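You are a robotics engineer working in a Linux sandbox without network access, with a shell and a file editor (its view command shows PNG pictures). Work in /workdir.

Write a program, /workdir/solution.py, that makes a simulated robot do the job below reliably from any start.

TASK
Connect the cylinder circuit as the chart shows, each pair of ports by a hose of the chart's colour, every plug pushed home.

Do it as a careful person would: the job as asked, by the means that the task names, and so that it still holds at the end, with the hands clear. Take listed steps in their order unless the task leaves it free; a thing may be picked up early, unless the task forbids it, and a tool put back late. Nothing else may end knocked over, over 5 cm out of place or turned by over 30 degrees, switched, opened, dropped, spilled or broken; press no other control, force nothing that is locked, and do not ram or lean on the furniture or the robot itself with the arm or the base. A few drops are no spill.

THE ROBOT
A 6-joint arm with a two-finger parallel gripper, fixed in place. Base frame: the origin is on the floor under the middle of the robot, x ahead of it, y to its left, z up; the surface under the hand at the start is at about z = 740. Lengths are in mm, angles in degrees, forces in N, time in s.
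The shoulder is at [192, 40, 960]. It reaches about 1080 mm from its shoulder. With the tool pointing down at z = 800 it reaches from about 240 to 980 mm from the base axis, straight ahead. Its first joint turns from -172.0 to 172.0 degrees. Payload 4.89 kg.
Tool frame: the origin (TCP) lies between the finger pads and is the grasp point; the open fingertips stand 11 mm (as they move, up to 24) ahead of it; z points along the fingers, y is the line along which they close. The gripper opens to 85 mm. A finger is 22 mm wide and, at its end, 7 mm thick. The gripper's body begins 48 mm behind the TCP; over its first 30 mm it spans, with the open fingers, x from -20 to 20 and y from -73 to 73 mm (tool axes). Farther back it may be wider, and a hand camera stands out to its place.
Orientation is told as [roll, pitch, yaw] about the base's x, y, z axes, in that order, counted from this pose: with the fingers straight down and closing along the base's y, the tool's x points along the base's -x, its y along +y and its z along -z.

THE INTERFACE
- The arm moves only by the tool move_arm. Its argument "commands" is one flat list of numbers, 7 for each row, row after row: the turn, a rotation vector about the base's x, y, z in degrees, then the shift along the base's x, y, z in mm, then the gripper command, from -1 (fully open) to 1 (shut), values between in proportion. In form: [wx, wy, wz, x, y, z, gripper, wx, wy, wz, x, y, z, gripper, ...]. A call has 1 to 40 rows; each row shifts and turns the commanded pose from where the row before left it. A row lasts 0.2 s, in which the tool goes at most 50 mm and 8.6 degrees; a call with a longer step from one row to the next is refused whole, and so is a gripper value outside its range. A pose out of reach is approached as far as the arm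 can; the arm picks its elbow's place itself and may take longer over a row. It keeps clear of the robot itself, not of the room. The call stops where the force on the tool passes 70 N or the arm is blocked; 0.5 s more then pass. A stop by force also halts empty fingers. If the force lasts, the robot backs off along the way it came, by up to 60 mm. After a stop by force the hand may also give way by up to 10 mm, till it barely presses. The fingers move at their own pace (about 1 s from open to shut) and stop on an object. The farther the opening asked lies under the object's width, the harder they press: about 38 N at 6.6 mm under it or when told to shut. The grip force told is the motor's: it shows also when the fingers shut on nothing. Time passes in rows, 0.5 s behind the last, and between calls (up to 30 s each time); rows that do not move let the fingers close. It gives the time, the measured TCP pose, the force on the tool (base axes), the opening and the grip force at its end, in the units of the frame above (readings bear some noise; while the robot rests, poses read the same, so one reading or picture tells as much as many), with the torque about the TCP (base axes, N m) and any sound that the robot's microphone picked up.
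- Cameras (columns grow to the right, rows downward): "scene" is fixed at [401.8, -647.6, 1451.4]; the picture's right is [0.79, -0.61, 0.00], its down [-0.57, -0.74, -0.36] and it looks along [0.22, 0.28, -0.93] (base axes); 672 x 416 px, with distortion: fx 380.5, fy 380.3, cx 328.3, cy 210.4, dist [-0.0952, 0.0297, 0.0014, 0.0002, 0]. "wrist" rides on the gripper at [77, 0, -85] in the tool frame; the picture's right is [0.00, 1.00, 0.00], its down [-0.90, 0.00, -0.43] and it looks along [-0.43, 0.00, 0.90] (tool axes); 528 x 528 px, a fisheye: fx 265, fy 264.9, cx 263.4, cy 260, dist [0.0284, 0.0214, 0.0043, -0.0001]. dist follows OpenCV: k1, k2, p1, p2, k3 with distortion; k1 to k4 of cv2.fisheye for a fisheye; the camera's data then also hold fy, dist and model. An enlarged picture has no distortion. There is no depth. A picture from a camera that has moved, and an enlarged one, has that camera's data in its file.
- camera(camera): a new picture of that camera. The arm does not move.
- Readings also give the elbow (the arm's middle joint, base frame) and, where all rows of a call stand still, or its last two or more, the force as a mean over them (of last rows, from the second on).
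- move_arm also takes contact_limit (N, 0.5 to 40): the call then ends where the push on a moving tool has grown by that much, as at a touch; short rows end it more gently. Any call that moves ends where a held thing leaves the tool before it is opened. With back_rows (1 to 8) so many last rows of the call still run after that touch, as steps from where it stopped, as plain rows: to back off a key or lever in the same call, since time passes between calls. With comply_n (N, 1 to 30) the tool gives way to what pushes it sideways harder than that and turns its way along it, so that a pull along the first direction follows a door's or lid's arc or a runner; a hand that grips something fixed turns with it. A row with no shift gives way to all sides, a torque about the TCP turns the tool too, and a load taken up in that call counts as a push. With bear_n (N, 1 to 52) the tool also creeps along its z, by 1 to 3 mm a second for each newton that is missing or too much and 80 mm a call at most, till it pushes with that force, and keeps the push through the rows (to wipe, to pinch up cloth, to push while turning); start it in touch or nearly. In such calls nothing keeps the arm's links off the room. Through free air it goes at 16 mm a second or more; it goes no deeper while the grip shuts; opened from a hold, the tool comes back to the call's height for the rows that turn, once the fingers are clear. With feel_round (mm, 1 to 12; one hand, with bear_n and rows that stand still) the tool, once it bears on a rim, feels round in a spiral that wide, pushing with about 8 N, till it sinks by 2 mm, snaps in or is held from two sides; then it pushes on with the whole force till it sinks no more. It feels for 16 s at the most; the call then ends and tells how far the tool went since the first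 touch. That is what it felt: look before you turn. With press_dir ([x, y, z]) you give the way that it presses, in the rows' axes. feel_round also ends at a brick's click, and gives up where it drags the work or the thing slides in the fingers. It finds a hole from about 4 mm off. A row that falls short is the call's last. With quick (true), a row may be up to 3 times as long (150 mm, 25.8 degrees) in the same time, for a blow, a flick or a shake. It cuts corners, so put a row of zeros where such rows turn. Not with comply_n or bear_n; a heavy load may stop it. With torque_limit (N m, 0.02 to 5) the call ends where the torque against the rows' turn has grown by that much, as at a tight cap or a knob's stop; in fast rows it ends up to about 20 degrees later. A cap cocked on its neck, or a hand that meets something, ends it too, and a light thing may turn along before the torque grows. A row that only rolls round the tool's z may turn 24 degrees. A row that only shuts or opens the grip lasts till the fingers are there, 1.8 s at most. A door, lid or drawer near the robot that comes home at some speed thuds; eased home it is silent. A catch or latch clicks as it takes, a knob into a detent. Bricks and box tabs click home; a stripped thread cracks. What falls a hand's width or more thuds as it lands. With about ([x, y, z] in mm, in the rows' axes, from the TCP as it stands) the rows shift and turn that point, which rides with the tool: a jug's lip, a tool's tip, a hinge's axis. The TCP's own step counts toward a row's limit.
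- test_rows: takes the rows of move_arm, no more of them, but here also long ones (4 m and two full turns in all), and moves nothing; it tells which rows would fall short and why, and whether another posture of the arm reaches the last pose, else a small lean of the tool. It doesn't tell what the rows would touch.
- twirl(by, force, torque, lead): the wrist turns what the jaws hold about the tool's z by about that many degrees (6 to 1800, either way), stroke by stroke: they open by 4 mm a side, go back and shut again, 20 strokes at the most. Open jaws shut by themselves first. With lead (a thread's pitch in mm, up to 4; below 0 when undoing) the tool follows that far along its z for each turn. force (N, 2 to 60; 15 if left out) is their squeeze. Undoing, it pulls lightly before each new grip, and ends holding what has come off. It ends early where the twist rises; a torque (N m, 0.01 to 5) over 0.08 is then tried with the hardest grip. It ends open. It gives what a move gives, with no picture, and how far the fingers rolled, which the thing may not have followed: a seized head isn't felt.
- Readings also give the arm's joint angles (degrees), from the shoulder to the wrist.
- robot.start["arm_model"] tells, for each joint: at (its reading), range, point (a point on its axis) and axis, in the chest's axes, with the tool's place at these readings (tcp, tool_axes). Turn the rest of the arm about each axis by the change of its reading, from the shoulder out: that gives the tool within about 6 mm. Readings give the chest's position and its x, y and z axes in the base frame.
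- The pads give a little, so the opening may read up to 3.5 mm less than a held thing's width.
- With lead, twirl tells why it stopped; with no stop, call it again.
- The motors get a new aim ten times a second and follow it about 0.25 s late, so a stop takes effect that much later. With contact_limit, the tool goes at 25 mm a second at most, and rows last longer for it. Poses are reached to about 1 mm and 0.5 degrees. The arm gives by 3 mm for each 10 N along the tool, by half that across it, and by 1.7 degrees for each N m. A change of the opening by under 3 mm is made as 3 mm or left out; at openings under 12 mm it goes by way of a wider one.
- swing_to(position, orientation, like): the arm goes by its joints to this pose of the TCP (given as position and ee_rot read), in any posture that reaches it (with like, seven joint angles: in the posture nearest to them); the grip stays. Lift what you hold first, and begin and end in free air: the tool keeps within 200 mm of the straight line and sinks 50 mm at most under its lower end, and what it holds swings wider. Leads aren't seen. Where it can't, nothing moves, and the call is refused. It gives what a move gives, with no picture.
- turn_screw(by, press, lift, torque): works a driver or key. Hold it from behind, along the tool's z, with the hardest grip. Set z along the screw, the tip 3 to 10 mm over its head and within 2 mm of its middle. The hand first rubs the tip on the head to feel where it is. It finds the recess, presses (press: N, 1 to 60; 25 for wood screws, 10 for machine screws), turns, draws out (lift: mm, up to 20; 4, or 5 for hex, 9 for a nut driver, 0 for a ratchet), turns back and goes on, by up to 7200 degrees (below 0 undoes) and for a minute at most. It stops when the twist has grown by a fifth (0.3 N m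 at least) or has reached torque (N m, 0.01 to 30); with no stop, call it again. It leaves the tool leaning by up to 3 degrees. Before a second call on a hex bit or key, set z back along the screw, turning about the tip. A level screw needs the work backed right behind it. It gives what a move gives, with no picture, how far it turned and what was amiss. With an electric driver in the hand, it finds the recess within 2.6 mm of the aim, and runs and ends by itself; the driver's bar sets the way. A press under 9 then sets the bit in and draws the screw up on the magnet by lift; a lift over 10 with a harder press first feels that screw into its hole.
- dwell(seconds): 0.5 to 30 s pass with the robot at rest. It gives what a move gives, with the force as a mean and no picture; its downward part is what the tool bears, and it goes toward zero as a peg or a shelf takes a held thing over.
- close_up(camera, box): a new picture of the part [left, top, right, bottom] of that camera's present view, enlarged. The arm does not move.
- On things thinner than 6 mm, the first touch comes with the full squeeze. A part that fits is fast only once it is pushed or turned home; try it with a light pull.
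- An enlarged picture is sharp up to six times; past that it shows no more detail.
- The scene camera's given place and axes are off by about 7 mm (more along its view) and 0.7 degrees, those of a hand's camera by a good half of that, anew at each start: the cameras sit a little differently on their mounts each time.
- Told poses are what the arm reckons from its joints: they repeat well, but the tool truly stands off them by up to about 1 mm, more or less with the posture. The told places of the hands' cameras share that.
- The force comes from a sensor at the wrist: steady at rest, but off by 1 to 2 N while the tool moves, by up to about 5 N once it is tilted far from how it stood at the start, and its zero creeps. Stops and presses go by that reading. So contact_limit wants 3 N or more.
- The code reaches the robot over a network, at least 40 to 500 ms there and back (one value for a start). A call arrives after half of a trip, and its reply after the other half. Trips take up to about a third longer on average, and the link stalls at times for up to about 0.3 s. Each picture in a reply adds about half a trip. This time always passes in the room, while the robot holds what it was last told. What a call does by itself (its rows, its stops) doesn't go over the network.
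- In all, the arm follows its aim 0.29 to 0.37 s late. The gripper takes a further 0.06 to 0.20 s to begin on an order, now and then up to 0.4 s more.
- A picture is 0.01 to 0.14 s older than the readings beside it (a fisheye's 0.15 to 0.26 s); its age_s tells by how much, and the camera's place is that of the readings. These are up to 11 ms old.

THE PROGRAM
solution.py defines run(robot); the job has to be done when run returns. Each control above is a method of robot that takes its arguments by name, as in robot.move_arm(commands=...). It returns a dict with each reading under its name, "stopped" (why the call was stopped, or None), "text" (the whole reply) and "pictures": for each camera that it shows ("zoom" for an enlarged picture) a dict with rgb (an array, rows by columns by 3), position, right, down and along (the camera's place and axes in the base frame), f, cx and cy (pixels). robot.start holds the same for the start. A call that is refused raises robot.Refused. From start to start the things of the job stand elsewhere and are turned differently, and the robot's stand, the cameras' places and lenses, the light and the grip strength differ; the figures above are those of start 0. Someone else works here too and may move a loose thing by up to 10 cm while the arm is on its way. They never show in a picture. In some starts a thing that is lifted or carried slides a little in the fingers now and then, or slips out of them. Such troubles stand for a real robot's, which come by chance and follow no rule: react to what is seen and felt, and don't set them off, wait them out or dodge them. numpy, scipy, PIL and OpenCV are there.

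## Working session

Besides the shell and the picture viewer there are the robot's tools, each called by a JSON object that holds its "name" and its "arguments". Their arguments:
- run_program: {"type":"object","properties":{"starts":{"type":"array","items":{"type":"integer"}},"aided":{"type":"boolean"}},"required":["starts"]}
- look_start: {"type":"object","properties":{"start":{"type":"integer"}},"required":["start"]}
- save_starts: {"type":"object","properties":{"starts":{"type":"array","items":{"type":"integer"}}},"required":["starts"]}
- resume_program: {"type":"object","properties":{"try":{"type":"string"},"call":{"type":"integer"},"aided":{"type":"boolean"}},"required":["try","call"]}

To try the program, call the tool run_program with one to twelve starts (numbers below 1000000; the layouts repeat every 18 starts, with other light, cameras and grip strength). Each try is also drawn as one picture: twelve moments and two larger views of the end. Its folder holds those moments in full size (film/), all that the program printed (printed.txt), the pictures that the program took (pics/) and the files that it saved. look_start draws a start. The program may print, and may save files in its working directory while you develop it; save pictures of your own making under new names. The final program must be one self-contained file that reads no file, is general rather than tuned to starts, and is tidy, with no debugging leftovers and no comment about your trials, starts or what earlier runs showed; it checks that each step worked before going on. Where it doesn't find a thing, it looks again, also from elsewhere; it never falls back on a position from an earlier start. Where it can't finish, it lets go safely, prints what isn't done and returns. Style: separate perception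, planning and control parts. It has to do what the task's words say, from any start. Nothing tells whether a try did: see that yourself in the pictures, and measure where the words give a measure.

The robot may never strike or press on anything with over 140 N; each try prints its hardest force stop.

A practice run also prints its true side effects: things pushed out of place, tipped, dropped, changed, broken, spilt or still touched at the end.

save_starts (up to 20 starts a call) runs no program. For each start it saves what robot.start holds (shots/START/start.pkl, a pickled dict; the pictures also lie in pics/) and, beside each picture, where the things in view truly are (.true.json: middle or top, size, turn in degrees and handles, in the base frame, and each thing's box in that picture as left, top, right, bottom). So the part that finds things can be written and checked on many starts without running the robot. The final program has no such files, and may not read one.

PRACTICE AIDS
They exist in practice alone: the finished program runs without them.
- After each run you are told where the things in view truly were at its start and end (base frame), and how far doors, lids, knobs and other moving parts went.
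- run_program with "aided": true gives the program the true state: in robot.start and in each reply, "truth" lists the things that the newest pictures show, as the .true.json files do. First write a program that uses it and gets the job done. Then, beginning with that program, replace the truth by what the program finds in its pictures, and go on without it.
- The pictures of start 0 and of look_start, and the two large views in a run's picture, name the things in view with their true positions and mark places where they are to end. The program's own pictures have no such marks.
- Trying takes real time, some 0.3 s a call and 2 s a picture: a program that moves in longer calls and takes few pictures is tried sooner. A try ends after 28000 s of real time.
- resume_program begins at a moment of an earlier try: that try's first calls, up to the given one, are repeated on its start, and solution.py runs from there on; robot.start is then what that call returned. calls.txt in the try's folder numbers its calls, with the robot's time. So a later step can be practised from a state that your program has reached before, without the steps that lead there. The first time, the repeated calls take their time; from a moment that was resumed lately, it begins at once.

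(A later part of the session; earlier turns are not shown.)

```bash
cd /workdir && cat src/20_view.py
```

```text
# =============================================================================
# Perception
# =============================================================================

TRACE_STEP = 5.0


class View:
    """A picture with its camera. `mount` corrects the told camera: a shift and a rotation vector."""

    def __init__(self, picture, mount=None, balance=None, target=None, hand=None):
        self.picture = picture
        self.target = target          # the point it was aimed at
        self.hand = hand              # tool position, tool axes and finger gap when it was taken
        self.rgb = np.asarray(picture["rgb"], np.float32)
        if balance is not None:
            self.rgb = self.rgb * balance.astype(np.float32)
        self.height, self.width = self.rgb.shape[:2]
        self.focal = np.array([picture["f"], picture.get("fy", picture["f"])], float)
        self.centre = np.array([picture["cx"], picture["cy"]], float)
        self.cache = {}
        self.remount(np.zeros(6) if mount is None else mount)

    def remount(self, mount):
        told = np.array([self.picture[k] for k in ("right", "down", "along")], float).T
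        self.origin = np.asarray(self.picture["position"], float) + told @ mount[:3]
        self.axes = told @ Rotation.from_rotvec(mount[3:], degrees=True).as_matrix()

    def project(self, points):
        c = (np.asarray(points, float) - self.origin) @ self.axes
        model, k = self.picture.get("model"), self.picture.get("dist")
        if model == "fisheye":
            r = np.maximum(np.hypot(c[..., 0], c[..., 1]), 1e-9)
            t = np.minimum(np.arctan2(r, c[..., 2]), 1.6)
            xy = c[..., :2] * (t * np.polyval([*k[3::-1], 1], t * t) / r)[..., None]
        else:
            xy = c[..., :2] / np.maximum(c[..., 2:], 1e-3)
            if model == "radial":
                r2 = np.minimum(np.sum(xy * xy, -1, keepdims=True), 3.0)
                xy = xy * (1 + r2 * (k[0] + r2 * (k[1] + r2 * k[4])))
        return xy * self.focal + self.centre

    def rays(self, pixels):
        """Directions through pixels of an undistorted picture."""
        xy = (np.asarray(pixels, float) - self.centre) / self.focal
        return unit(np.concatenate([xy, np.ones_like(xy[..., :1])], -1) @ self.axes.T)

    def shows(self, point):
        x, y = self.project(point)
        return 0 < x < self.width and 0 < y < self.height

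    def scale(self, point):
        """Pixels per mm at a point."""
        return self.focal[0] / max((point - self.origin) @ self.axes[:, 2], 1.0)

    def sample(self, image, points, outside=0.0):
        """Values of an image of this view where the points appear."""
        pixels = np.clip(self.project(points), -99, 9999).astype(np.float32)
        shape, flat = pixels.shape[:-1], pixels.reshape(-1, 2)
        count = len(flat)
        flat = np.concatenate([flat, np.zeros((-count % 1024, 2), np.float32)]).reshape(-1, 1024, 2)
        values = cv2.remap(image, flat, None, cv2.INTER_LINEAR, borderValue=(outside,) * 4)
        return values.reshape(-1, *image.shape[2:])[:count].reshape(*shape, *image.shape[2:])

    def flatten(self, image, frame, us, vs, w=0.0, outside=0.0):
        """The image laid on a level plane of a frame, indexed [u, v]."""
        points = frame.world(lattice(us, vs, [w])).reshape(len(us), len(vs), 3)
        return self.sample(image, points, outside)

    @property
    def grey(self):
        if "grey" not in self.cache:
            self.cache["grey"] = self.rgb.mean(2)
        return self.cache["grey"]

    def tint(self, colour):
        """How strongly each pixel has a hue, whatever its brightness."""
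        r, g, b = cv2.split(cv2.GaussianBlur(self.rgb, (0, 0), 0.6))
        excess = {"red": r - np.maximum(g, b), "green": g - np.maximum(r, b),
                  "blue": b - np.maximum(r, g), "yellow": np.minimum(r, g) - b}[colour]
        return excess / (np.maximum(np.maximum(r, g), b) + 30)


def blobs(mask, smallest, largest):
    """Centres (as array indices) of a mask's patches within a range of areas."""
    _, _, stats, centres = cv2.connectedComponentsWithStats(mask.astype(np.uint8))
    area = stats[1:, cv2.CC_STAT_AREA]
    return centres[1:, ::-1][(area >= smallest) & (area <= largest)]


def spot_board(view):
    """Rough board pose from its red, green and blue blocks, or None."""
    step, span = 4.0, np.arange(-1200, 1200, 4.0)
    top = Frame(np.array([0, 0, TABLE_GUESS + PORT_HEIGHT - 18]), 0.0)
    found = {}
    for colour, least in (("red", 0.3), ("green", 0.16), ("blue", 0.13)):
        mask = view.flatten(view.tint(colour), top, span, span) > least
        mask = cv2.morphologyEx(mask.astype(np.uint8), cv2.MORPH_CLOSE, np.ones((3, 3)))
        mask = cv2.morphologyEx(mask, cv2.MORPH_OPEN, np.ones((4, 4)))
        found[colour] = blobs(mask, 2000 / step ** 2, 20000 / step ** 2) * step + span[0]
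    middle = {c: np.reshape(BLOCKS[c][:4], (2, 2)).mean(1) for c in found}
    best, least = None, 30.0
    for red, green, blue in itertools.product(*found.values()):
        board = Board(np.array([0, 0, TABLE_GUESS + PORT_HEIGHT]), heading(red - green))
        model = np.array(list(middle.values())) @ board.axes[:2, :2].T
        shifts = np.array([red, green, blue]) - model
        misfit = np.linalg.norm(shifts - shifts.mean(0), axis=1).max()
        if misfit < least:
            board.origin[:2] = shifts.mean(0)
            best, least = board, misfit
    return best


def align_ports(view, board):
    """The board pose near a rough one that best lays the port pattern on dark collars."""
    us, vs = np.arange(-190, 190.0), np.arange(-140, 180.0)
    bright = view.flatten(view.rgb.max(2), board, us, vs, -2, outside=128.0)
    dark = np.log(cv2.blur(bright, (27, 27)) + 15) - np.log(cv2.blur(bright, (13, 13)) + 15)
    trials = lattice(np.arange(-20, 21), np.arange(-20, 21))
    best = (-np.inf,)
    for yaw in np.arange(-6, 6.1, 0.5):
        ports = np.array(list(PORTS.values())) @ turn(UP, yaw)[:2, :2].T - (us[0], vs[0])
        cells = np.rint(trials[:, None] + ports).astype(int)
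        score = np.minimum(dark[cells[..., 0], cells[..., 1]], 0.5).sum(1)
        if score.max() > best[0]:
            best = (score.max(), trials[score.argmax()], yaw)
    return Board(board.world((*best[1], 0)), board.yaw + best[2])


def find_ring(view, near, search=4.0):
    """The middle of the bright ring on a port's mouth, on the level of `near`, or None."""
    step = 0.2
    span = np.arange(-6.4 - search, 6.41 + search, step)
    patch = view.flatten(view.grey, Frame(near, 0.0), span, span, outside=np.nan)
    if np.isnan(patch).any():
        return None
    radius = np.hypot(*np.meshgrid(*[np.arange(-6.4, 6.41, step)] * 2))
    ring = np.exp(-0.5 * ((radius - RING_RADIUS) / 0.6) ** 2).astype(np.float32)
    used = ((radius > 2.0) & (radius < 6.4)).astype(np.float32)
    match = np.nan_to_num(cv2.matchTemplate(np.log(patch + 25), ring, cv2.TM_CCOEFF_NORMED, mask=used))
    peak = np.array(np.unravel_index(match.argmax(), match.shape))
    if match.max() < 0.55 or peak.min() == 0 or peak.max() == len(match) - 1:
        return None
    around = match[peak[0] - 1:peak[0] + 2, peak[1] - 1:peak[1] + 2]
    fine = np.array(ndimage.center_of_mass(around - around.min())) - 1
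    return near + np.append((peak + fine) * step - search, 0)


def sight_ports(view, board, search=4.0):
    """Pixels of the port mouths that the view shows, by name."""
    rings = {name: find_ring(view, board.port(name), search) for name in PORTS}
    return {name: view.project(ring) for name, ring in rings.items() if ring is not None}


def calibrate(views, sightings, board, mount):
    """Board pose and camera mount that explain the sighted ports, and the typical miss in pixels."""
    def misses(x):
        trial, out = Board(x[:3], x[3]), []
        for view, seen in zip(views, sightings):
            view.remount(x[4:])
            if seen:
                out.append(view.project([trial.port(name) for name in seen]) - list(seen.values()))
        return np.concatenate([np.ravel(np.concatenate(out)), x[4:7] / 15, x[7:] / 2])

    fit = least_squares(misses, np.r_[board.origin, board.yaw, mount], loss="soft_l1", f_scale=0.5)
    return Board(fit.x[:3], fit.x[3]), fit.x[4:], np.median(np.abs(misses(fit.x)))


def grey_balance(view, board):
    """Channel gains that make the board's metal plate and the table grey."""
    patch = view.flatten(view.rgb, board, np.arange(-300, 300, 4), np.arange(-130, 160, 4), -PORT_HEIGHT)
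    pixels = patch.reshape(-1, 3)
    pixels = pixels[(pixels.min(1) > 0.65 * pixels.max(1)) & (pixels.min(1) > 40) & (pixels.max(1) < 245)]
    return np.median(pixels.mean(1, keepdims=True) / pixels, axis=0)


def find_front_edge(view, board):
    """The table's edge in front of the board, as v = offset + slope * u."""
    us, vs = np.arange(-380, 381, 10.0), np.arange(-380, -120, 2.0)
    light = np.log(view.flatten(view.grey, board, us, vs, -PORT_HEIGHT, outside=np.nan) + 10)
    rise = np.clip(np.nan_to_num(light[:, 4:] - light[:, :-4]), 0, 0.6)
    lines = lattice(np.arange(-330, -134, 2), np.arange(-0.35, 0.35, 0.005))
    cells = np.rint((lines[:, :1] + lines[:, 1:] * us - vs[2]) / 2).astype(int)
    inside = (cells >= 0) & (cells < rise.shape[1])
    score = (rise[np.arange(len(us)), np.where(inside, cells, 0)] * inside).sum(1)
    return lines[score.argmax()]
```

```bash
cd /workdir && cat src/25_detect.py
```

```text
def colour_masks(view):
    """Soft masks of the three hose colours."""
    if "masks" not in view.cache:
        smooth = cv2.GaussianBlur(view.rgb, (0, 0), 0.6)
        value, chroma = smooth.max(2), np.ptp(smooth, axis=2)
        reach = int(24 * view.scale(view.target)) | 1
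        around = cv2.morphologyEx(value, cv2.MORPH_CLOSE, np.ones((reach, reach)))
        lit = np.percentile(value[::4, ::4], 65)
        view.cache["masks"] = {
            "blue": ramp(view.tint("blue"), 0.12, 0.32), "yellow": ramp(view.tint("yellow"), 0.12, 0.4),
            "black": ramp(value / np.clip(around, 0.6 * lit, 1.1 * lit), 0.6, 0.3) * ramp(chroma, 36, 22)}
    return view.cache["masks"]


def read_chart(view, table):
    """The chart's pose and the hoses it shows as (port, port, colour), or None."""
    blank = Chart(np.array([0, 0, table]), 0.0)
    green_dot, red_dot = (blank.drawn(*at) for at in BUTTONS)
    dots = []
    for colour, least in (("green", 0.25), ("red", 0.45)):
        rays = view.rays(blobs(view.tint(colour) > least, 60, 2500)[:, ::-1])
        dots.append(view.origin + rays * ((red_dot[2] - view.origin[2]) / rays[:, 2:]))
    masks, best = colour_masks(view), None
    for green, red in itertools.product(*dots):
        if abs(np.linalg.norm(red - green) - np.linalg.norm(red_dot - green_dot)) > 15:
            continue
        chart = Chart(np.zeros(3), heading(red - green))
        chart.origin = (red + green) / 2 - chart.world((red_dot + green_dot) / 2) + table * UP
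        hoses = []
        for a, b in itertools.combinations(PORTS, 2):
            start, end = chart.drawn(*PORTS[a]), chart.drawn(*PORTS[b])
            along = unit(end - start)
            line = np.linspace(start + 16 * along, end - 16 * along, 24)
            strip = line[:, None] + np.outer([-2, 0, 2], unit(np.cross(along, view.axes[:, 2])))
            hoses += [(a, b, colour) for colour in COLOURS
                      if np.mean(view.sample(masks[colour], strip).max(1) > 0.6) > 0.9]
        ends = [port for hose in hoses for port in hose[:2]]
        if hoses and len(ends) == len(set(ends)) and (best is None or len(hoses) > len(best[1])):
            best = chart, hoses
    return best


def paint(mask, view, points):
    """Set the outline of a convex body in a mask."""
    if np.min((points - view.origin) @ view.axes[:, 2]) > 5:
        hull = cv2.convexHull(np.clip(view.project(points), -5000, 5000).astype(np.float32))
        cv2.fillConvexPoly(mask, np.rint(hull).astype(np.int32), 1)


def lookalikes(view, terrain, colour):
    """Mask of the fixed things that have a hose's colour themselves."""
    mask, board = np.zeros((view.height, view.width), np.uint8), terrain.board
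    circle = level(np.arange(0, 360, 30.0))

    def block(name):
        u0, u1, v0, v1, top = BLOCKS[name]
        paint(mask, view, board.world(lattice((u0 - 2, u1 + 2), (v0 - 2, v1 + 2), (-39, top + 1))))

    def drum(at, radius, top):
        rim = circle * radius + (*at, top)
        paint(mask, view, board.world(np.concatenate([rim, rim * (1, 1, 0) - 13 * UP])))

    block({"blue": "blue", "yellow": "inlet", "black": "knob"}[colour])
    if colour == "black":
        for at in PORTS.values():
            drum(at, COLLAR_RADIUS + 1, 0.5)
        for at in BUTTONS:
            drum(at, BUTTON_RADIUS + 1, BUTTON_TOP)
    rays = view.rays(lattice(np.arange(view.height), np.arange(view.width))[:, ::-1])
    ground = view.origin + rays * ((board.table - view.origin[2]) / np.minimum(rays[:, 2:], -1e-3))
    local = board.local(ground)
    away = (terrain.from_edge(ground) < 3) | (np.abs(local[:, 0]) > terrain.TABLE_HALF)
    away |= local[:, 1] > terrain.WALL - 60
    if colour != "yellow":
        mask |= away.reshape(mask.shape)
    if terrain.chart is not None:
        top = CHART_SLOPE * np.array([np.cos(np.radians(CHART_TILT)), np.sin(np.radians(CHART_TILT))])
        card = [(side * CHART_HALF_WIDTH, *rise) for side in (-1, 1) for rise in ((0, 0), top)]
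        paint(mask, view, terrain.chart.world(card))
    return mask > 0


class Sight:
    """Several views of one place, as evidence from -1 to 1 that a point has a hose's colour."""

    def __init__(self, views, terrain):
        self.views, self.terrain = views, terrain

    def evidence(self, view, colour, blur):
        key = (colour, blur)
        if (colour, 0) not in view.cache:
            raw = 2 * colour_masks(view)[colour] - 1
            raw = np.where(lookalikes(view, self.terrain, colour), np.minimum(raw, 0), raw)
            hand = np.zeros(raw.shape, np.uint8)
            pos, rot, gap = view.hand
            for box in hand_boxes(gap):
                paint(hand, view, lattice(*(box.reshape(3, 2) + (-3, 3))) @ rot.T + pos)
            view.cache[colour, 0] = np.where(hand > 0, 0, raw).astype(np.float32)
        if key not in view.cache:
            view.cache[key] = cv2.GaussianBlur(view.cache[colour, 0], (0, 0), blur * view.scale(view.target))
        return view.cache[key]

    def support(self, colour, points, blur):
        return self.pool([v.sample(self.evidence(v, colour, blur), points, np.nan) for v in self.views])

    def pool(self, values):
        """The mean over the views that show a place; few such views count for less."""
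        values = np.array(values)
        return np.nansum(values, 0) / np.maximum(np.isfinite(values).sum(0), min(3, len(self.views)))

    def body_score(self, colour, centres, axes, blur=1.0):
        """How well cylinders fit: their colour just inside the outline and none just outside."""
        sides = lattice((-9, -3, 3, 9), (-1, 1))
        ends = lattice((-1, 1), (-4.5, 4.5))
        fits = []
        for view in self.views:
            if not view.shows(centres[0]):
                continue
            total = 0.0
            ray = unit(centres - view.origin)
            across = np.cross(axes, ray)
            sine = np.maximum(np.linalg.norm(across, axis=1, keepdims=True), 0.35)
            across = unit(across)
            end = BODY_HALF + 5.4 * np.sqrt(1 - np.minimum(sine, 1) ** 2) / sine
            for sign, depth in ((1, -1.6), (-1, 1.6)):
                along = np.hstack([np.tile(sides[:, 0], (len(ray), 1))] + [ends[:, 0] * (end + depth / sine)] * 2)
                aside = np.concatenate([sides[:, 1] * (BODY_RADIUS + depth), ends[:, 1], ends[:, 1] * 1.1])
                points = centres[:, None] + along[..., None] * axes[:, None] + aside[:, None] * across[:, None]
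                total = total + sign * view.sample(self.evidence(view, colour, blur), points).mean(1) / 2
            fits.append(total)
        sunk = sum(np.maximum(self.terrain.height(p) + BODY_RADIUS * np.hypot(*axes.T[:2]) - 2 - p[:, 2], 0)
                   for p in (centres - 9 * axes, centres + 9 * axes))
        return self.pool(fits) - 0.03 * sunk

    def fit_body(self, colour, centre, axis=None):
        """The cylinder near a place that fits best, as a plug whose direction is still open."""
        rng = np.random.default_rng(0)
        if axis is None:
            axes = unit(rng.normal(size=(600, 3)) * (1, 1, 0.6))
            centres = centre + rng.normal(size=(600, 3)) * 2.5
            best = self.body_score(colour, centres, axes, 2.0).argmax()
            centre, axis = centres[best], axes[best]
        for spread in (3.0, 2.0, 1.5, 1.0, 0.7, 0.5, 0.35):
            centres = centre + rng.normal(size=(160, 3)) * spread
            axes = unit(axis + rng.normal(size=(160, 3)) * spread * 0.09)
            elite = np.argsort(-self.body_score(colour, centres, axes, 2.0 if spread > 1.5 else 1.0))[:10]
            centre, axis = centres[elite].mean(0), unit(axes[elite].mean(0))
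        return Plug(colour, centre, axis, float(self.body_score(colour, centre[None], axis[None])[0]))

    def seeds(self, colour):
        """Places where all views show a patch of the colour as thick as a plug."""
        found = []
        heights = self.terrain.board.table + np.arange(5, 130, 2.0)
        for view in self.views:
            thick = self.evidence(view, colour, 3.5)
            reach = int(10 * view.scale(view.target)) | 1
            peaks = (thick > 0.2) & (thick >= cv2.dilate(thick, np.ones((reach, reach))))
            for ray in view.rays(blobs(peaks, 1, np.inf)[:, ::-1]):
                points = view.origin + np.outer((heights - view.origin[2]) / min(ray[2], -0.05), ray)
                support = self.support(colour, points, 3.5) - 2.0 * (points[:, 2] < self.terrain.height(points) + 3)
                if support.max() > 0.25:
                    found.append((support.max(), points[support.argmax()]))
        return [point for _, point in sorted(found, key=lambda item: -item[0])]

    def trace(self, plug, length=HOSE_LENGTH + 30, width=160):
        """Follow the hose from a plug's rear with a beam of bending paths.

        Gives, for each step, the paths' points, scores and parents.
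        """
        bends = [(0, 0)] + [(b, r) for b, n in ((9, 6), (20, 9), (36, 9)) for r in np.arange(n) * 360 / n]
        bend, roll = np.radians(bends).T
        cost = 0.9 * bend ** 2
        points, ways, scores = plug.at(-CONE_END + 2)[None], -plug.axis[None], np.zeros(1)
        steps = []
        for _ in range(int(length / TRACE_STEP)):
            a = unit(np.cross(ways, (0.31, 0.17, 0.93)))
            b = np.cross(ways, a)
            ways = (np.cos(bend)[:, None] * ways[:, None] + np.sin(bend)[:, None]
                    * (np.cos(roll)[:, None] * a[:, None] + np.sin(roll)[:, None] * b[:, None]))
            points = points[:, None] + TRACE_STEP * ways
            gain = self.support(plug.colour, points, 0.8)
            gain -= 0.3 * np.clip(self.terrain.height(points) - points[..., 2], 0, 4)
            points, ways, scores = points.reshape(-1, 3), ways.reshape(-1, 3), (scores[:, None] + gain - cost).ravel()
            order = np.argsort(-scores)[:12 * width]
            cells = np.rint(np.hstack([points[order] / 2.0, ways[order] * 2.0])).astype(np.int64)
            _, first = np.unique(cells @ (2053 ** np.arange(6, dtype=np.int64)), return_index=True)
            keep = order[np.sort(first)[:width]]
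            points, ways, scores = points[keep], ways[keep], scores[keep]
            steps.append((points, scores, keep // len(bend)))
        return steps

    def orient(self, plug):
        """Turn a fitted body so that its axis points away from its hose; gives how clear that was."""
        flipped = Plug(plug.colour, plug.centre, -plug.axis)
        ahead, behind = (self.trace(p, 30, 30)[-1][1][0] for p in (flipped, plug))
        if ahead > behind:
            plug.axis = -plug.axis
        return abs(ahead - behind), max(ahead, behind)

    def loose_plugs(self, colour):
        seated = [self.terrain.seated_plug(port).centre for port in self.terrain.seated]
        plugs, tried = [], list(seated)
        for seed in self.seeds(colour):
            if all(np.linalg.norm(seed - other) > 9 for other in tried):
                plug = self.fit_body(colour, seed)
                tried += [seed, plug.centre]
                if plug.score > 0.4 and all(np.linalg.norm(plug.centre - c) > 13 for c in seated):
                    plugs.append(plug)
        plugs.sort(key=lambda p: -p.score)
        plugs = [p for i, p in enumerate(plugs) if all(np.linalg.norm(p.centre - q.centre) > 13 for q in plugs[:i])]
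        return [plug for plug in plugs if self.orient(plug)[1] > 0.5]

    def follow(self, plug, others):
        """Trace a plug's hose; gives the best path to each plug it may end at, and to none, with a score."""
        steps = self.trace(plug)

        def path(last, index):
            points = []
            for step in steps[last::-1]:
                points.append(step[0][index])
                index = step[2][index]
            return np.array(points[::-1])

        full = int(HOSE_LENGTH / TRACE_STEP) - 1
        options = {None: (steps[full][1][0] / full, path(full, 0))}
        for other in others:
            arrivals = [(scores - np.linalg.norm(points - other.at(-CONE_END - 3), axis=1) / 1.5
                         - abs(k - full) * 0.3) / (k + 1) for k, (points, scores, _) in enumerate(steps)]
            last = max(range(int(0.75 * full), len(steps)), key=lambda k: arrivals[k].max())
            options[other] = (arrivals[last].max(), path(last, arrivals[last].argmax()))
        return options

    def survey(self, colours=COLOURS):
        """The loose and the seated plugs of some colours, each with its hose and, if seen, its partner."""
        result = []
        for colour in colours:
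            plugs = self.loose_plugs(colour)
            plugs += [self.terrain.seated_plug(port) for port, c in self.terrain.seated.items() if c == colour]
            links = []
            for plug in plugs:
                options = self.follow(plug, [other for other in plugs if other is not plug])
                score, path = options.pop(None)
                plug.hose = path[self.support(colour, path, 0.8) > 0.2]
                links += [(score, plug, other, path) for other, (score, path) in options.items()]
            for score, plug, other, path in sorted(links, key=lambda link: -link[0]):
                if score > 0.3 and plug.partner is None and other.partner is None:
                    plug.partner, plug.hose, other.partner, other.hose = other, path, plug, path[::-1]
                    plug.link = other.link = score
            result += plugs
        return result
```

```bash
cd /workdir && cat dev/collect.py dev/lib.py dev/t_det.py dev/m.py
```

```text
import pickle
def run(robot):
    kin=Kinematics(robot.start); log=[]; st={'r':robot.start}
    def go(pos,rot):
        q,ok,_=kin.solve(pos,rot)
        robot.swing_to(position=pos.tolist(),orientation=tool_angles(rot).tolist(),like=np.insert(q,2,0).tolist())
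        st['r']=robot.dwell(seconds=0.5)
    def keep(r,k,tag):
        p=r['pictures'][k]; log.append(dict(pic=p,tag=tag,truth=r.get('truth'),pos=st['r']['position'],rot=st['r']['ee_rot'],gap=st['r']['finger_gap'])); return p
    def look(target,ray,dist,yaw,half,tag):
        best=None
        for y in np.arange(-180,180,10.):
            R=tool_rotation([0,0,yaw+y]); d=R@unit([-0.17,0,1]); w=np.cross(d,unit(ray))
            R=turn(w,np.degrees(np.arcsin(np.linalg.norm(w))))@R
            pos=target-unit(ray)*dist-R@CAMERA_AT
            if kin.solve(pos,R)[1] and (best is None or abs(y)<best[0]): best=(abs(y),pos,R)
        if best is None: print('no view',tag); return None
        go(best[1],best[2])
        if not half: return keep(robot.camera(camera='wrist'),'wrist',tag)
        return keep(robot.close_up(camera='wrist',box=[263-half,max(0,186-half),263+half,186+half]),'zoom',tag)
    board=spot_board(View(robot.start['pictures']['wrist'])) or spot_board(View(robot.start['pictures']['scene']))
    robot.move_arm(commands=[0,0,0,0,0,0,-1])
    p=look(board.world((0,-30,0)),-UP,380,board.yaw+90,0,'over')
    v=View(p); b2=spot_board(v); print(b2); board=align_ports(v,b2 or board); print(board)
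    views=[];seen=[]
    for tgt,ray,dist,yaw in (((0,10,0),(0,0.1,-1),340,90),((40,0,0),(-.7,0.1,-1),280,180),((-40,0,0),(.7,0.1,-1),280,0),((0,0,0),(0,.8,-1),260,90)):
        p=look(board.world(tgt),board.axes@ray,dist,board.yaw+yaw,125,'cal')
        if p is None: continue
        v=View(p); views.append(v); seen.append(sight_ports(v,align_ports(v,board))); print(len(seen[-1]))
    board,mount,miss=calibrate(views,seen,board,np.zeros(6)); print(board,mount.round(2),miss)
    seen=[sight_ports(v,board,2) for v in views]; print([len(s) for s in seen])
    board,mount,miss=calibrate(views,seen,board,mount); print(board,mount.round(2),miss)
    look(board.world((0,270,60)),board.axes@(0,1,-1),400,board.yaw+90,135,'chart')
    look(board.world((0,270,60)),board.axes@(0.4,1,-1),400,board.yaw+70,135,'chart')
    for s in (-1,1):
        for ray in ((s*.1,.45,-1),(s*.45,-.0,-1),(-s*.3,.1,-1)):
            look(board.world((s*290,10,-45)),board.axes@ray,380,board.yaw+90,125,'side%d'%s)
    if robot.start['pictures']['scene']['position'][1]>0:
        c=robot.start['pictures']['scene']['position']; P=np.array([520,150,1150.]); h=heading(P-c)
        for yaw,g in ((h+90,.67),(h,.67),(h,.35)):
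            go(P,tool_rotation([0,0,wrap(yaw)])); st['r']=robot.move_arm(commands=[0,0,0,0,0,0,g])
            u=View(robot.start['pictures']['scene']).project(P+[0,0,70])
            try: keep(robot.close_up(camera='scene',box=[int(u[0]-70),int(max(0,u[1]-70)),int(u[0]+70),int(u[1]+70)]),'zoom','hand')
            except robot.Refused as e: print(e)
    pickle.dump(dict(log=log,board=(board.origin,board.yaw),mount=mount),open('log.pkl','wb'))
import glob,pickle,sys,time,os
for f in sorted(glob.glob('/workdir/src/*.py')): exec(compile(open(f).read(),f,'exec'))
def survey(s):
    d=pickle.load(open(f'/workdir/runs/007_start{s}/log.pkl','rb')); b=Board(*d['board']); return d['log'],b,d['mount']
def mont(ims,cols,size,out='/workdir/dev/o.png'):
    ims=[np.clip(i,0,255).astype(np.uint8) for i in ims]; ims=[np.dstack([i]*3) if i.ndim==2 else i for i in ims]
    ims=[cv2.resize(i,None,fx=size/i.shape[1],fy=size/i.shape[1],interpolation=cv2.INTER_AREA) for i in ims]
    h=max(i.shape[0] for i in ims); ims=[cv2.copyMakeBorder(i,0,h-i.shape[0],0,size-i.shape[1],0) for i in ims]
    while len(ims)%cols: ims.append(ims[0]*0)
    cv2.imwrite(out,np.vstack([np.hstack(ims[j:j+cols]) for j in range(0,len(ims),cols)])[:,:,::-1])
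STARTS=[0,1,2,4,7,8,12,17]
def draw(view,plugs):
    im=np.clip(view.rgb,0,255).astype(np.uint8).copy()
    for p in plugs:
        if p.hose is not None and len(p.hose):
            for q in view.project(p.hose): cv2.circle(im,tuple(np.clip(q,-999,999).astype(int)),1,(255,0,255) if p.partner else (255,128,0),-1)
        a,b=np.clip(view.project(p.at(np.array([-13.,25]))),-999,999).astype(int); cv2.arrowedLine(im,tuple(a),tuple(b),(0,255,0),1,tipLength=.2)
        cv2.putText(im,'%.2f'%p.score,tuple(b+[3,-5]),0,.4,(255,0,0))
    return im
exec(open('/workdir/dev/lib.py').read())
ims=[]
for s in STARTS:
    L,b,m=survey(s); bal=grey_balance(View(L[1]['pic'],m),b)
    rs=[read_chart(View(l['pic'],m,bal,b.world((0,270,60))),b.table) for l in L if l['tag']=='chart']
    print(s,[None if r is None else (b.local(r[0].origin).round().tolist(),round(wrap(r[0].yaw-b.yaw)),len(r[1])) for r in rs])
    T=Terrain(b,(-195,0),rs[0][0]); truth=[t for t in L[0]['truth'] if 'plug' in t['name']]
    for side in (-1,1):
        V=[]
        for l in L:
            if l['tag']=='side%d'%side:
                v=View(l['pic'],m,bal); v.hand=(np.array(l['pos']),tool_rotation(l['rot']),l['gap']); v.target=b.world((side*290,10,-45)); V.append(v)
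        t=time.time(); P=Sight(V,T).survey(); t=time.time()-t
        o=[]
        for p in P:
            d=[np.linalg.norm(p.at(1.5)-x['centre']) for x in truth]; x=truth[np.argmin(d)]
            o.append('%s%.2f/%.2f/%d'%(p.colour[2],p.score,getattr(p,'link',0),len(p.hose)*5)+('[%.1f %.1f %d %d]'%(min(d),p.centre[2]-b.table-7,(heading(p.axis)-x['yaw'])%180-90,np.degrees(np.arcsin(p.axis[2]))) if min(d)<10 else ''))
        print('  %d %.1fs'%(len(V),t),' '.join(o))
        if side==1: ims.append(draw(V[0],P))
print(rs[0][1])
mont(ims,4,400)
#!/usr/bin/env python3
# montage: m.py out cols size files...
import sys, cv2, numpy as np, os
out,cols,size=sys.argv[1],int(sys.argv[2]),int(sys.argv[3])
ims=[]
for f in sys.argv[4:]:
    im=cv2.imread(f)
    s=size/im.shape[1]
    im=cv2.resize(im,None,fx=s,fy=s,interpolation=cv2.INTER_AREA if s<1 else cv2.INTER_CUBIC)
    cv2.putText(im,os.path.basename(f)[:-4],(3,14),0,0.5,(0,255,0),1); ims.append(im)
h=max(i.shape[0] for i in ims)
ims=[cv2.copyMakeBorder(i,0,h-i.shape[0],0,size-i.shape[1],0) for i in ims]
while len(ims)%cols: ims.append(ims[0]*0)
cv2.imwrite(out,np.vstack([np.hstack(ims[j:j+cols]) for j in range(0,len(ims),cols)]))
```

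```bash
cd /workdir && cat dev/exp.py && ls runs runs/005* runs/005*/pics && cat runs/005*/calls.txt | cut -c1-220 | head -60 && cat runs/005*/printed.txt | cut -c1-260 | head -60
```

```text
O=np.array([539.5,-327.25,789.4]); U=hdir(-134.83); V=np.cross(UP,U)
def port(k): return O+U*PORTS[k][0]+V*PORTS[k][1]
def show(tag,r): print(tag,r['position'],r['ee_rot'],r['wrist_force'],r['finger_gap'],r['finger_force'],(r['stopped'] or '')[:40],r.get('heard'))
class X(Arm):
    def scene(a,c=None,half=150):
        c=O if c is None else c
        u=project(a.r.start['pictures']['scene'],c)[0]
        return a.pic('scene',[max(0,u[0]-half),max(0,u[1]-half*1.1),u[0]+half,min(416,u[1]+half*1.1)])
    def truth(a,i):
        t=a.log[-1]['truth'][3*i:3*i+3]; print([(x['centre'],x.get('yaw'),x.get('tilt'),x.get('top_z'),x.get('corners')) for x in t]); return t
    def plug(a,i,j,toward):
        t=a.log[-1]['truth'][3*i+1+j]; ax=hdir(t['yaw']+90); ax*=np.sign(ax@toward)
        e=np.radians(90-t['tilt']); return np.array(t['centre'],float),ax*np.cos(e)-UP*np.sin(e)
    def pick(a,c,ax,al):
        body=c-1.5*ax; h=unit(ax*[1,1,0]); el=np.degrees(np.arcsin(-ax[2]))
        R=grasp_rot(h,al+el); low=body-2*ax-6*np.cross(ax,np.cross(UP,h)); low[2]=max(low[2],741)
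        P=low-R@[-11,0,24]
        a.gap_to(30); a.swing(P+[0,0,70],R)
        show('down',a.move(P+[0,0,6],R)); show('down',a.move(P,R,step=2,contact_limit=5))
        show('shut',a.gap_to(0)); a.pic(box=[180,200,350,370])
        a.tip=a.R.T@(body+25*ax-a.p); a.tip[1]=0; a.al=al
    def insert(a,k,h):
        R2=insert_rot(h,a.al); T=port(k)
        show('over',a.move(T+[0,0,45]-R2@a.tip,R2)); a.scene()
        show('over',a.move(T+[0,0,4]-R2@a.tip,R2)); a.pic()
        r=a.upd(a.r.move_arm(commands=[0,0,0,0,0,0,1]*3,bear_n=24,feel_round=3,press_dir=[0,0,-1])); show('feel',r); print(r['text'][:400])
    def leave(a):
        show('open',a.gap_to(30)); a.move(a.p-50*a.R[:,2]); a.move(a.p+[0,0,140])
runs:
002_start1
003_start0
004_start0
005_start0
006_start0
007_start0
007_start1
007_start12
007_start17
007_start2
007_start4
007_start7
007_start8

runs/005_start0:
calls.txt
film
film.png
log.pkl
pics
printed.txt
solution.py

runs/005_start0/pics:
000_scene.json
000_scene.png
000_wrist.json
000_wrist.png
003_wrist.json
003_wrist.png
005_zoom.json
005_zoom.png
011_zoom.json
011_zoom.png
012_zoom.json
012_zoom.png
014_zoom.json
014_zoom.png
017_wrist.json
017_wrist.png
018_zoom.json
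018_zoom.png
020_zoom.json
020_zoom.png
021_wrist.json
021_wrist.png
033_zoom.json
033_zoom.png
034_wrist.json
034_wrist.png
037_wrist.json
037_wrist.png
038_zoom.json
038_zoom.png
042_wrist.json
042_wrist.png
044_zoom.json
044_zoom.png
1 1.8 s move_arm
2 4.9 s swing_to
3 5.0 s camera
4 5.3 s close_up
5 6.6 s move_arm
6 8.5 s move_arm
7 9.5 s move_arm
8 11.2 s move_arm
9 11.3 s close_up
10 11.6 s close_up
11 13.0 s move_arm
12 13.2 s close_up
13 16.7 s move_arm
14 16.8 s camera
15 17.1 s close_up
16 18.2 s move_arm
17 18.4 s close_up
18 18.6 s camera
19 19.8 s move_arm
20 20.8 s move_arm
21 21.8 s move_arm
22 22.9 s move_arm
23 23.9 s move_arm
24 25.0 s move_arm
25 26.0 s move_arm
26 27.1 s move_arm
27 28.1 s move_arm
28 28.2 s close_up
29 28.5 s camera
30 30.4 s move_arm
31 31.7 s move_arm
32 31.8 s camera
33 32.1 s close_up
34 33.6 s move_arm
35 37.0 s swing_to
36 37.1 s camera
37 37.4 s close_up
down [253.2, -430.6, 770.7] [-0.1, 50.3, -142.9] [1.8, 1.4, 1.5] 30.4 0.0 None {}
STOP stopped in row 5: the force on the tool changed by as much as was asked; the commanded pose now lies on the row's line, as far along as the tool got
down [253.1, -432.2, 763.4] [0.0, 50.3, -143.0] [1.6, 2.4, 2.5] 30.4 0.0 stopped in row 5: the force on the tool changed by as much as was asked; the commanded pose now lies on the row's line, as far along as the tool got {'stopped in row 5': "the force on the
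shut [253.3, -432.0, 764.8] [0.2, 49.8, -142.8] [2.3, 2.8, 2.2] 14.0 37.8 None {'mean force': [2.12, 2.6, 1.68]}
tip in tool [11.49030381 -0.95317932 41.17119254]
(array([-44.06477055,  29.1552994 ,   0.        , 114.64394991,
       143.15719152, 129.9957123 ,  90.99889429]), np.float64(1014.8281222036421))
over [430.7, -389.1, 868.1] [0.3, -40.2, -135.3] [-1.3, 0.2, -1.5] 14.0 38.1 None {}
over [430.1, -388.2, 833.6] [0.1, -40.1, -134.7] [-1.5, 0.3, -1.3] 14.0 37.5 None {}
[{'name': 'blue hose plug', 'centre': [417.0, -401.0, 817.0], 'size': [14.0, 14.0, 47.0], 'yaw': -135.0, 'tilt': 0, 'foot_top_z': [793.0, 840.0]}, {'name': 'blue hose plug', 'centre': [340.0, -451.0, 750.0], 'size': [14.0, 14.0, 47.0], 'yaw': -113.0, 'tilt': 7
push [429.7, -388.3, 830.7] [0.1, -40.0, -134.7] [-1.1, 0.4, -1.4] 14.0 38.3 None {}
push [429.8, -388.1, 827.8] [0.0, -39.5, -135.1] [-1.0, 0.6, -2.0] 14.0 38.0 None {}
push [429.5, -388.1, 826.0] [-0.3, -40.4, -134.4] [-1.2, 0.8, -0.9] 14.0 38.1 None {}
push [429.5, -387.9, 824.3] [0.1, -40.0, -135.2] [-1.9, 1.3, 1.8] 14.0 37.5 None {}
push [429.6, -387.9, 823.1] [0.1, -40.3, -134.8] [-1.7, 1.7, 5.3] 14.0 37.3 None {}
push [429.6, -388.0, 820.3] [-0.2, -40.0, -134.7] [-1.8, 0.6, 4.7] 14.0 38.3 None {}
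push [429.8, -387.9, 819.8] [-0.2, -40.2, -134.7] [-2.3, 1.9, 9.4] 14.0 37.1 None {}
push [429.8, -388.3, 818.8] [0.1, -40.3, -135.1] [-5.4, 3.9, 14.1] 14.0 37.4 None {}
push [429.7, -388.1, 814.5] [-0.1, -39.9, -134.6] [-3.7, 1.2, 7.7] 14.0 37.5 None {'heard': 'snap'}
[{'name': 'blue hose plug', 'centre': [417.0, -400.0, 799.0], 'size': [14.0, 14.0, 47.0], 'yaw': -135.0, 'tilt': 1, 'foot_top_z': [775.0, 822.0]}, {'name': 'blue hose plug', 'centre': [340.0, -452.0, 750.0], 'size': [14.0, 14.0, 47.0], 'yaw': -113.0, 'tilt': 7
open [429.7, -388.1, 814.4] [-0.1, -40.0, -134.6] [-1.2, 0.1, -2.1] 30.4 0.0 None {'mean force': [-1.16, 0.01, -1.75]}
[{'name': 'black hose plug', 'centre': [863.0, -305.0, 747.0], 'size': [14.0, 14.0, 47.0], 'yaw': 110.0, 'tilt': 90, 'foot_top_z': [740.0, 754.0]}, {'name': 'blue hose', 'centre': [424.0, -468.0, 825.0], 'corners': [[417.0, -400.0, 820.0], [359.0, -457.0, 757.
```

View /workdir/start0/pics/000_scene.png

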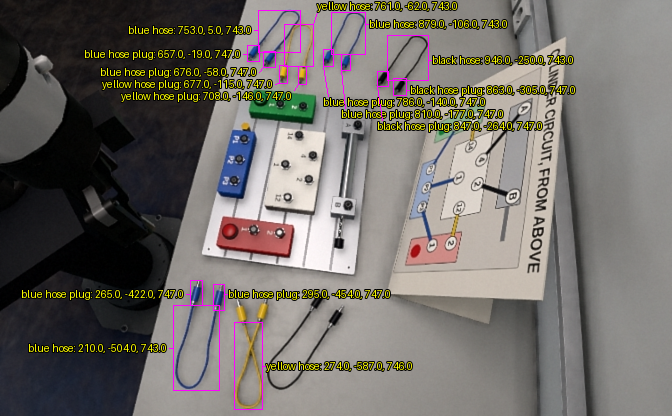

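```bash
cd /workdir && python3 dev/m.py dev/o.png 3 480 runs/005_start0/pics/{005_zoom,011_zoom,012_zoom,017_wrist,018_zoom,020_zoom,033_zoom,038_zoom,044_zoom}.png
```

```text
(no output)
```

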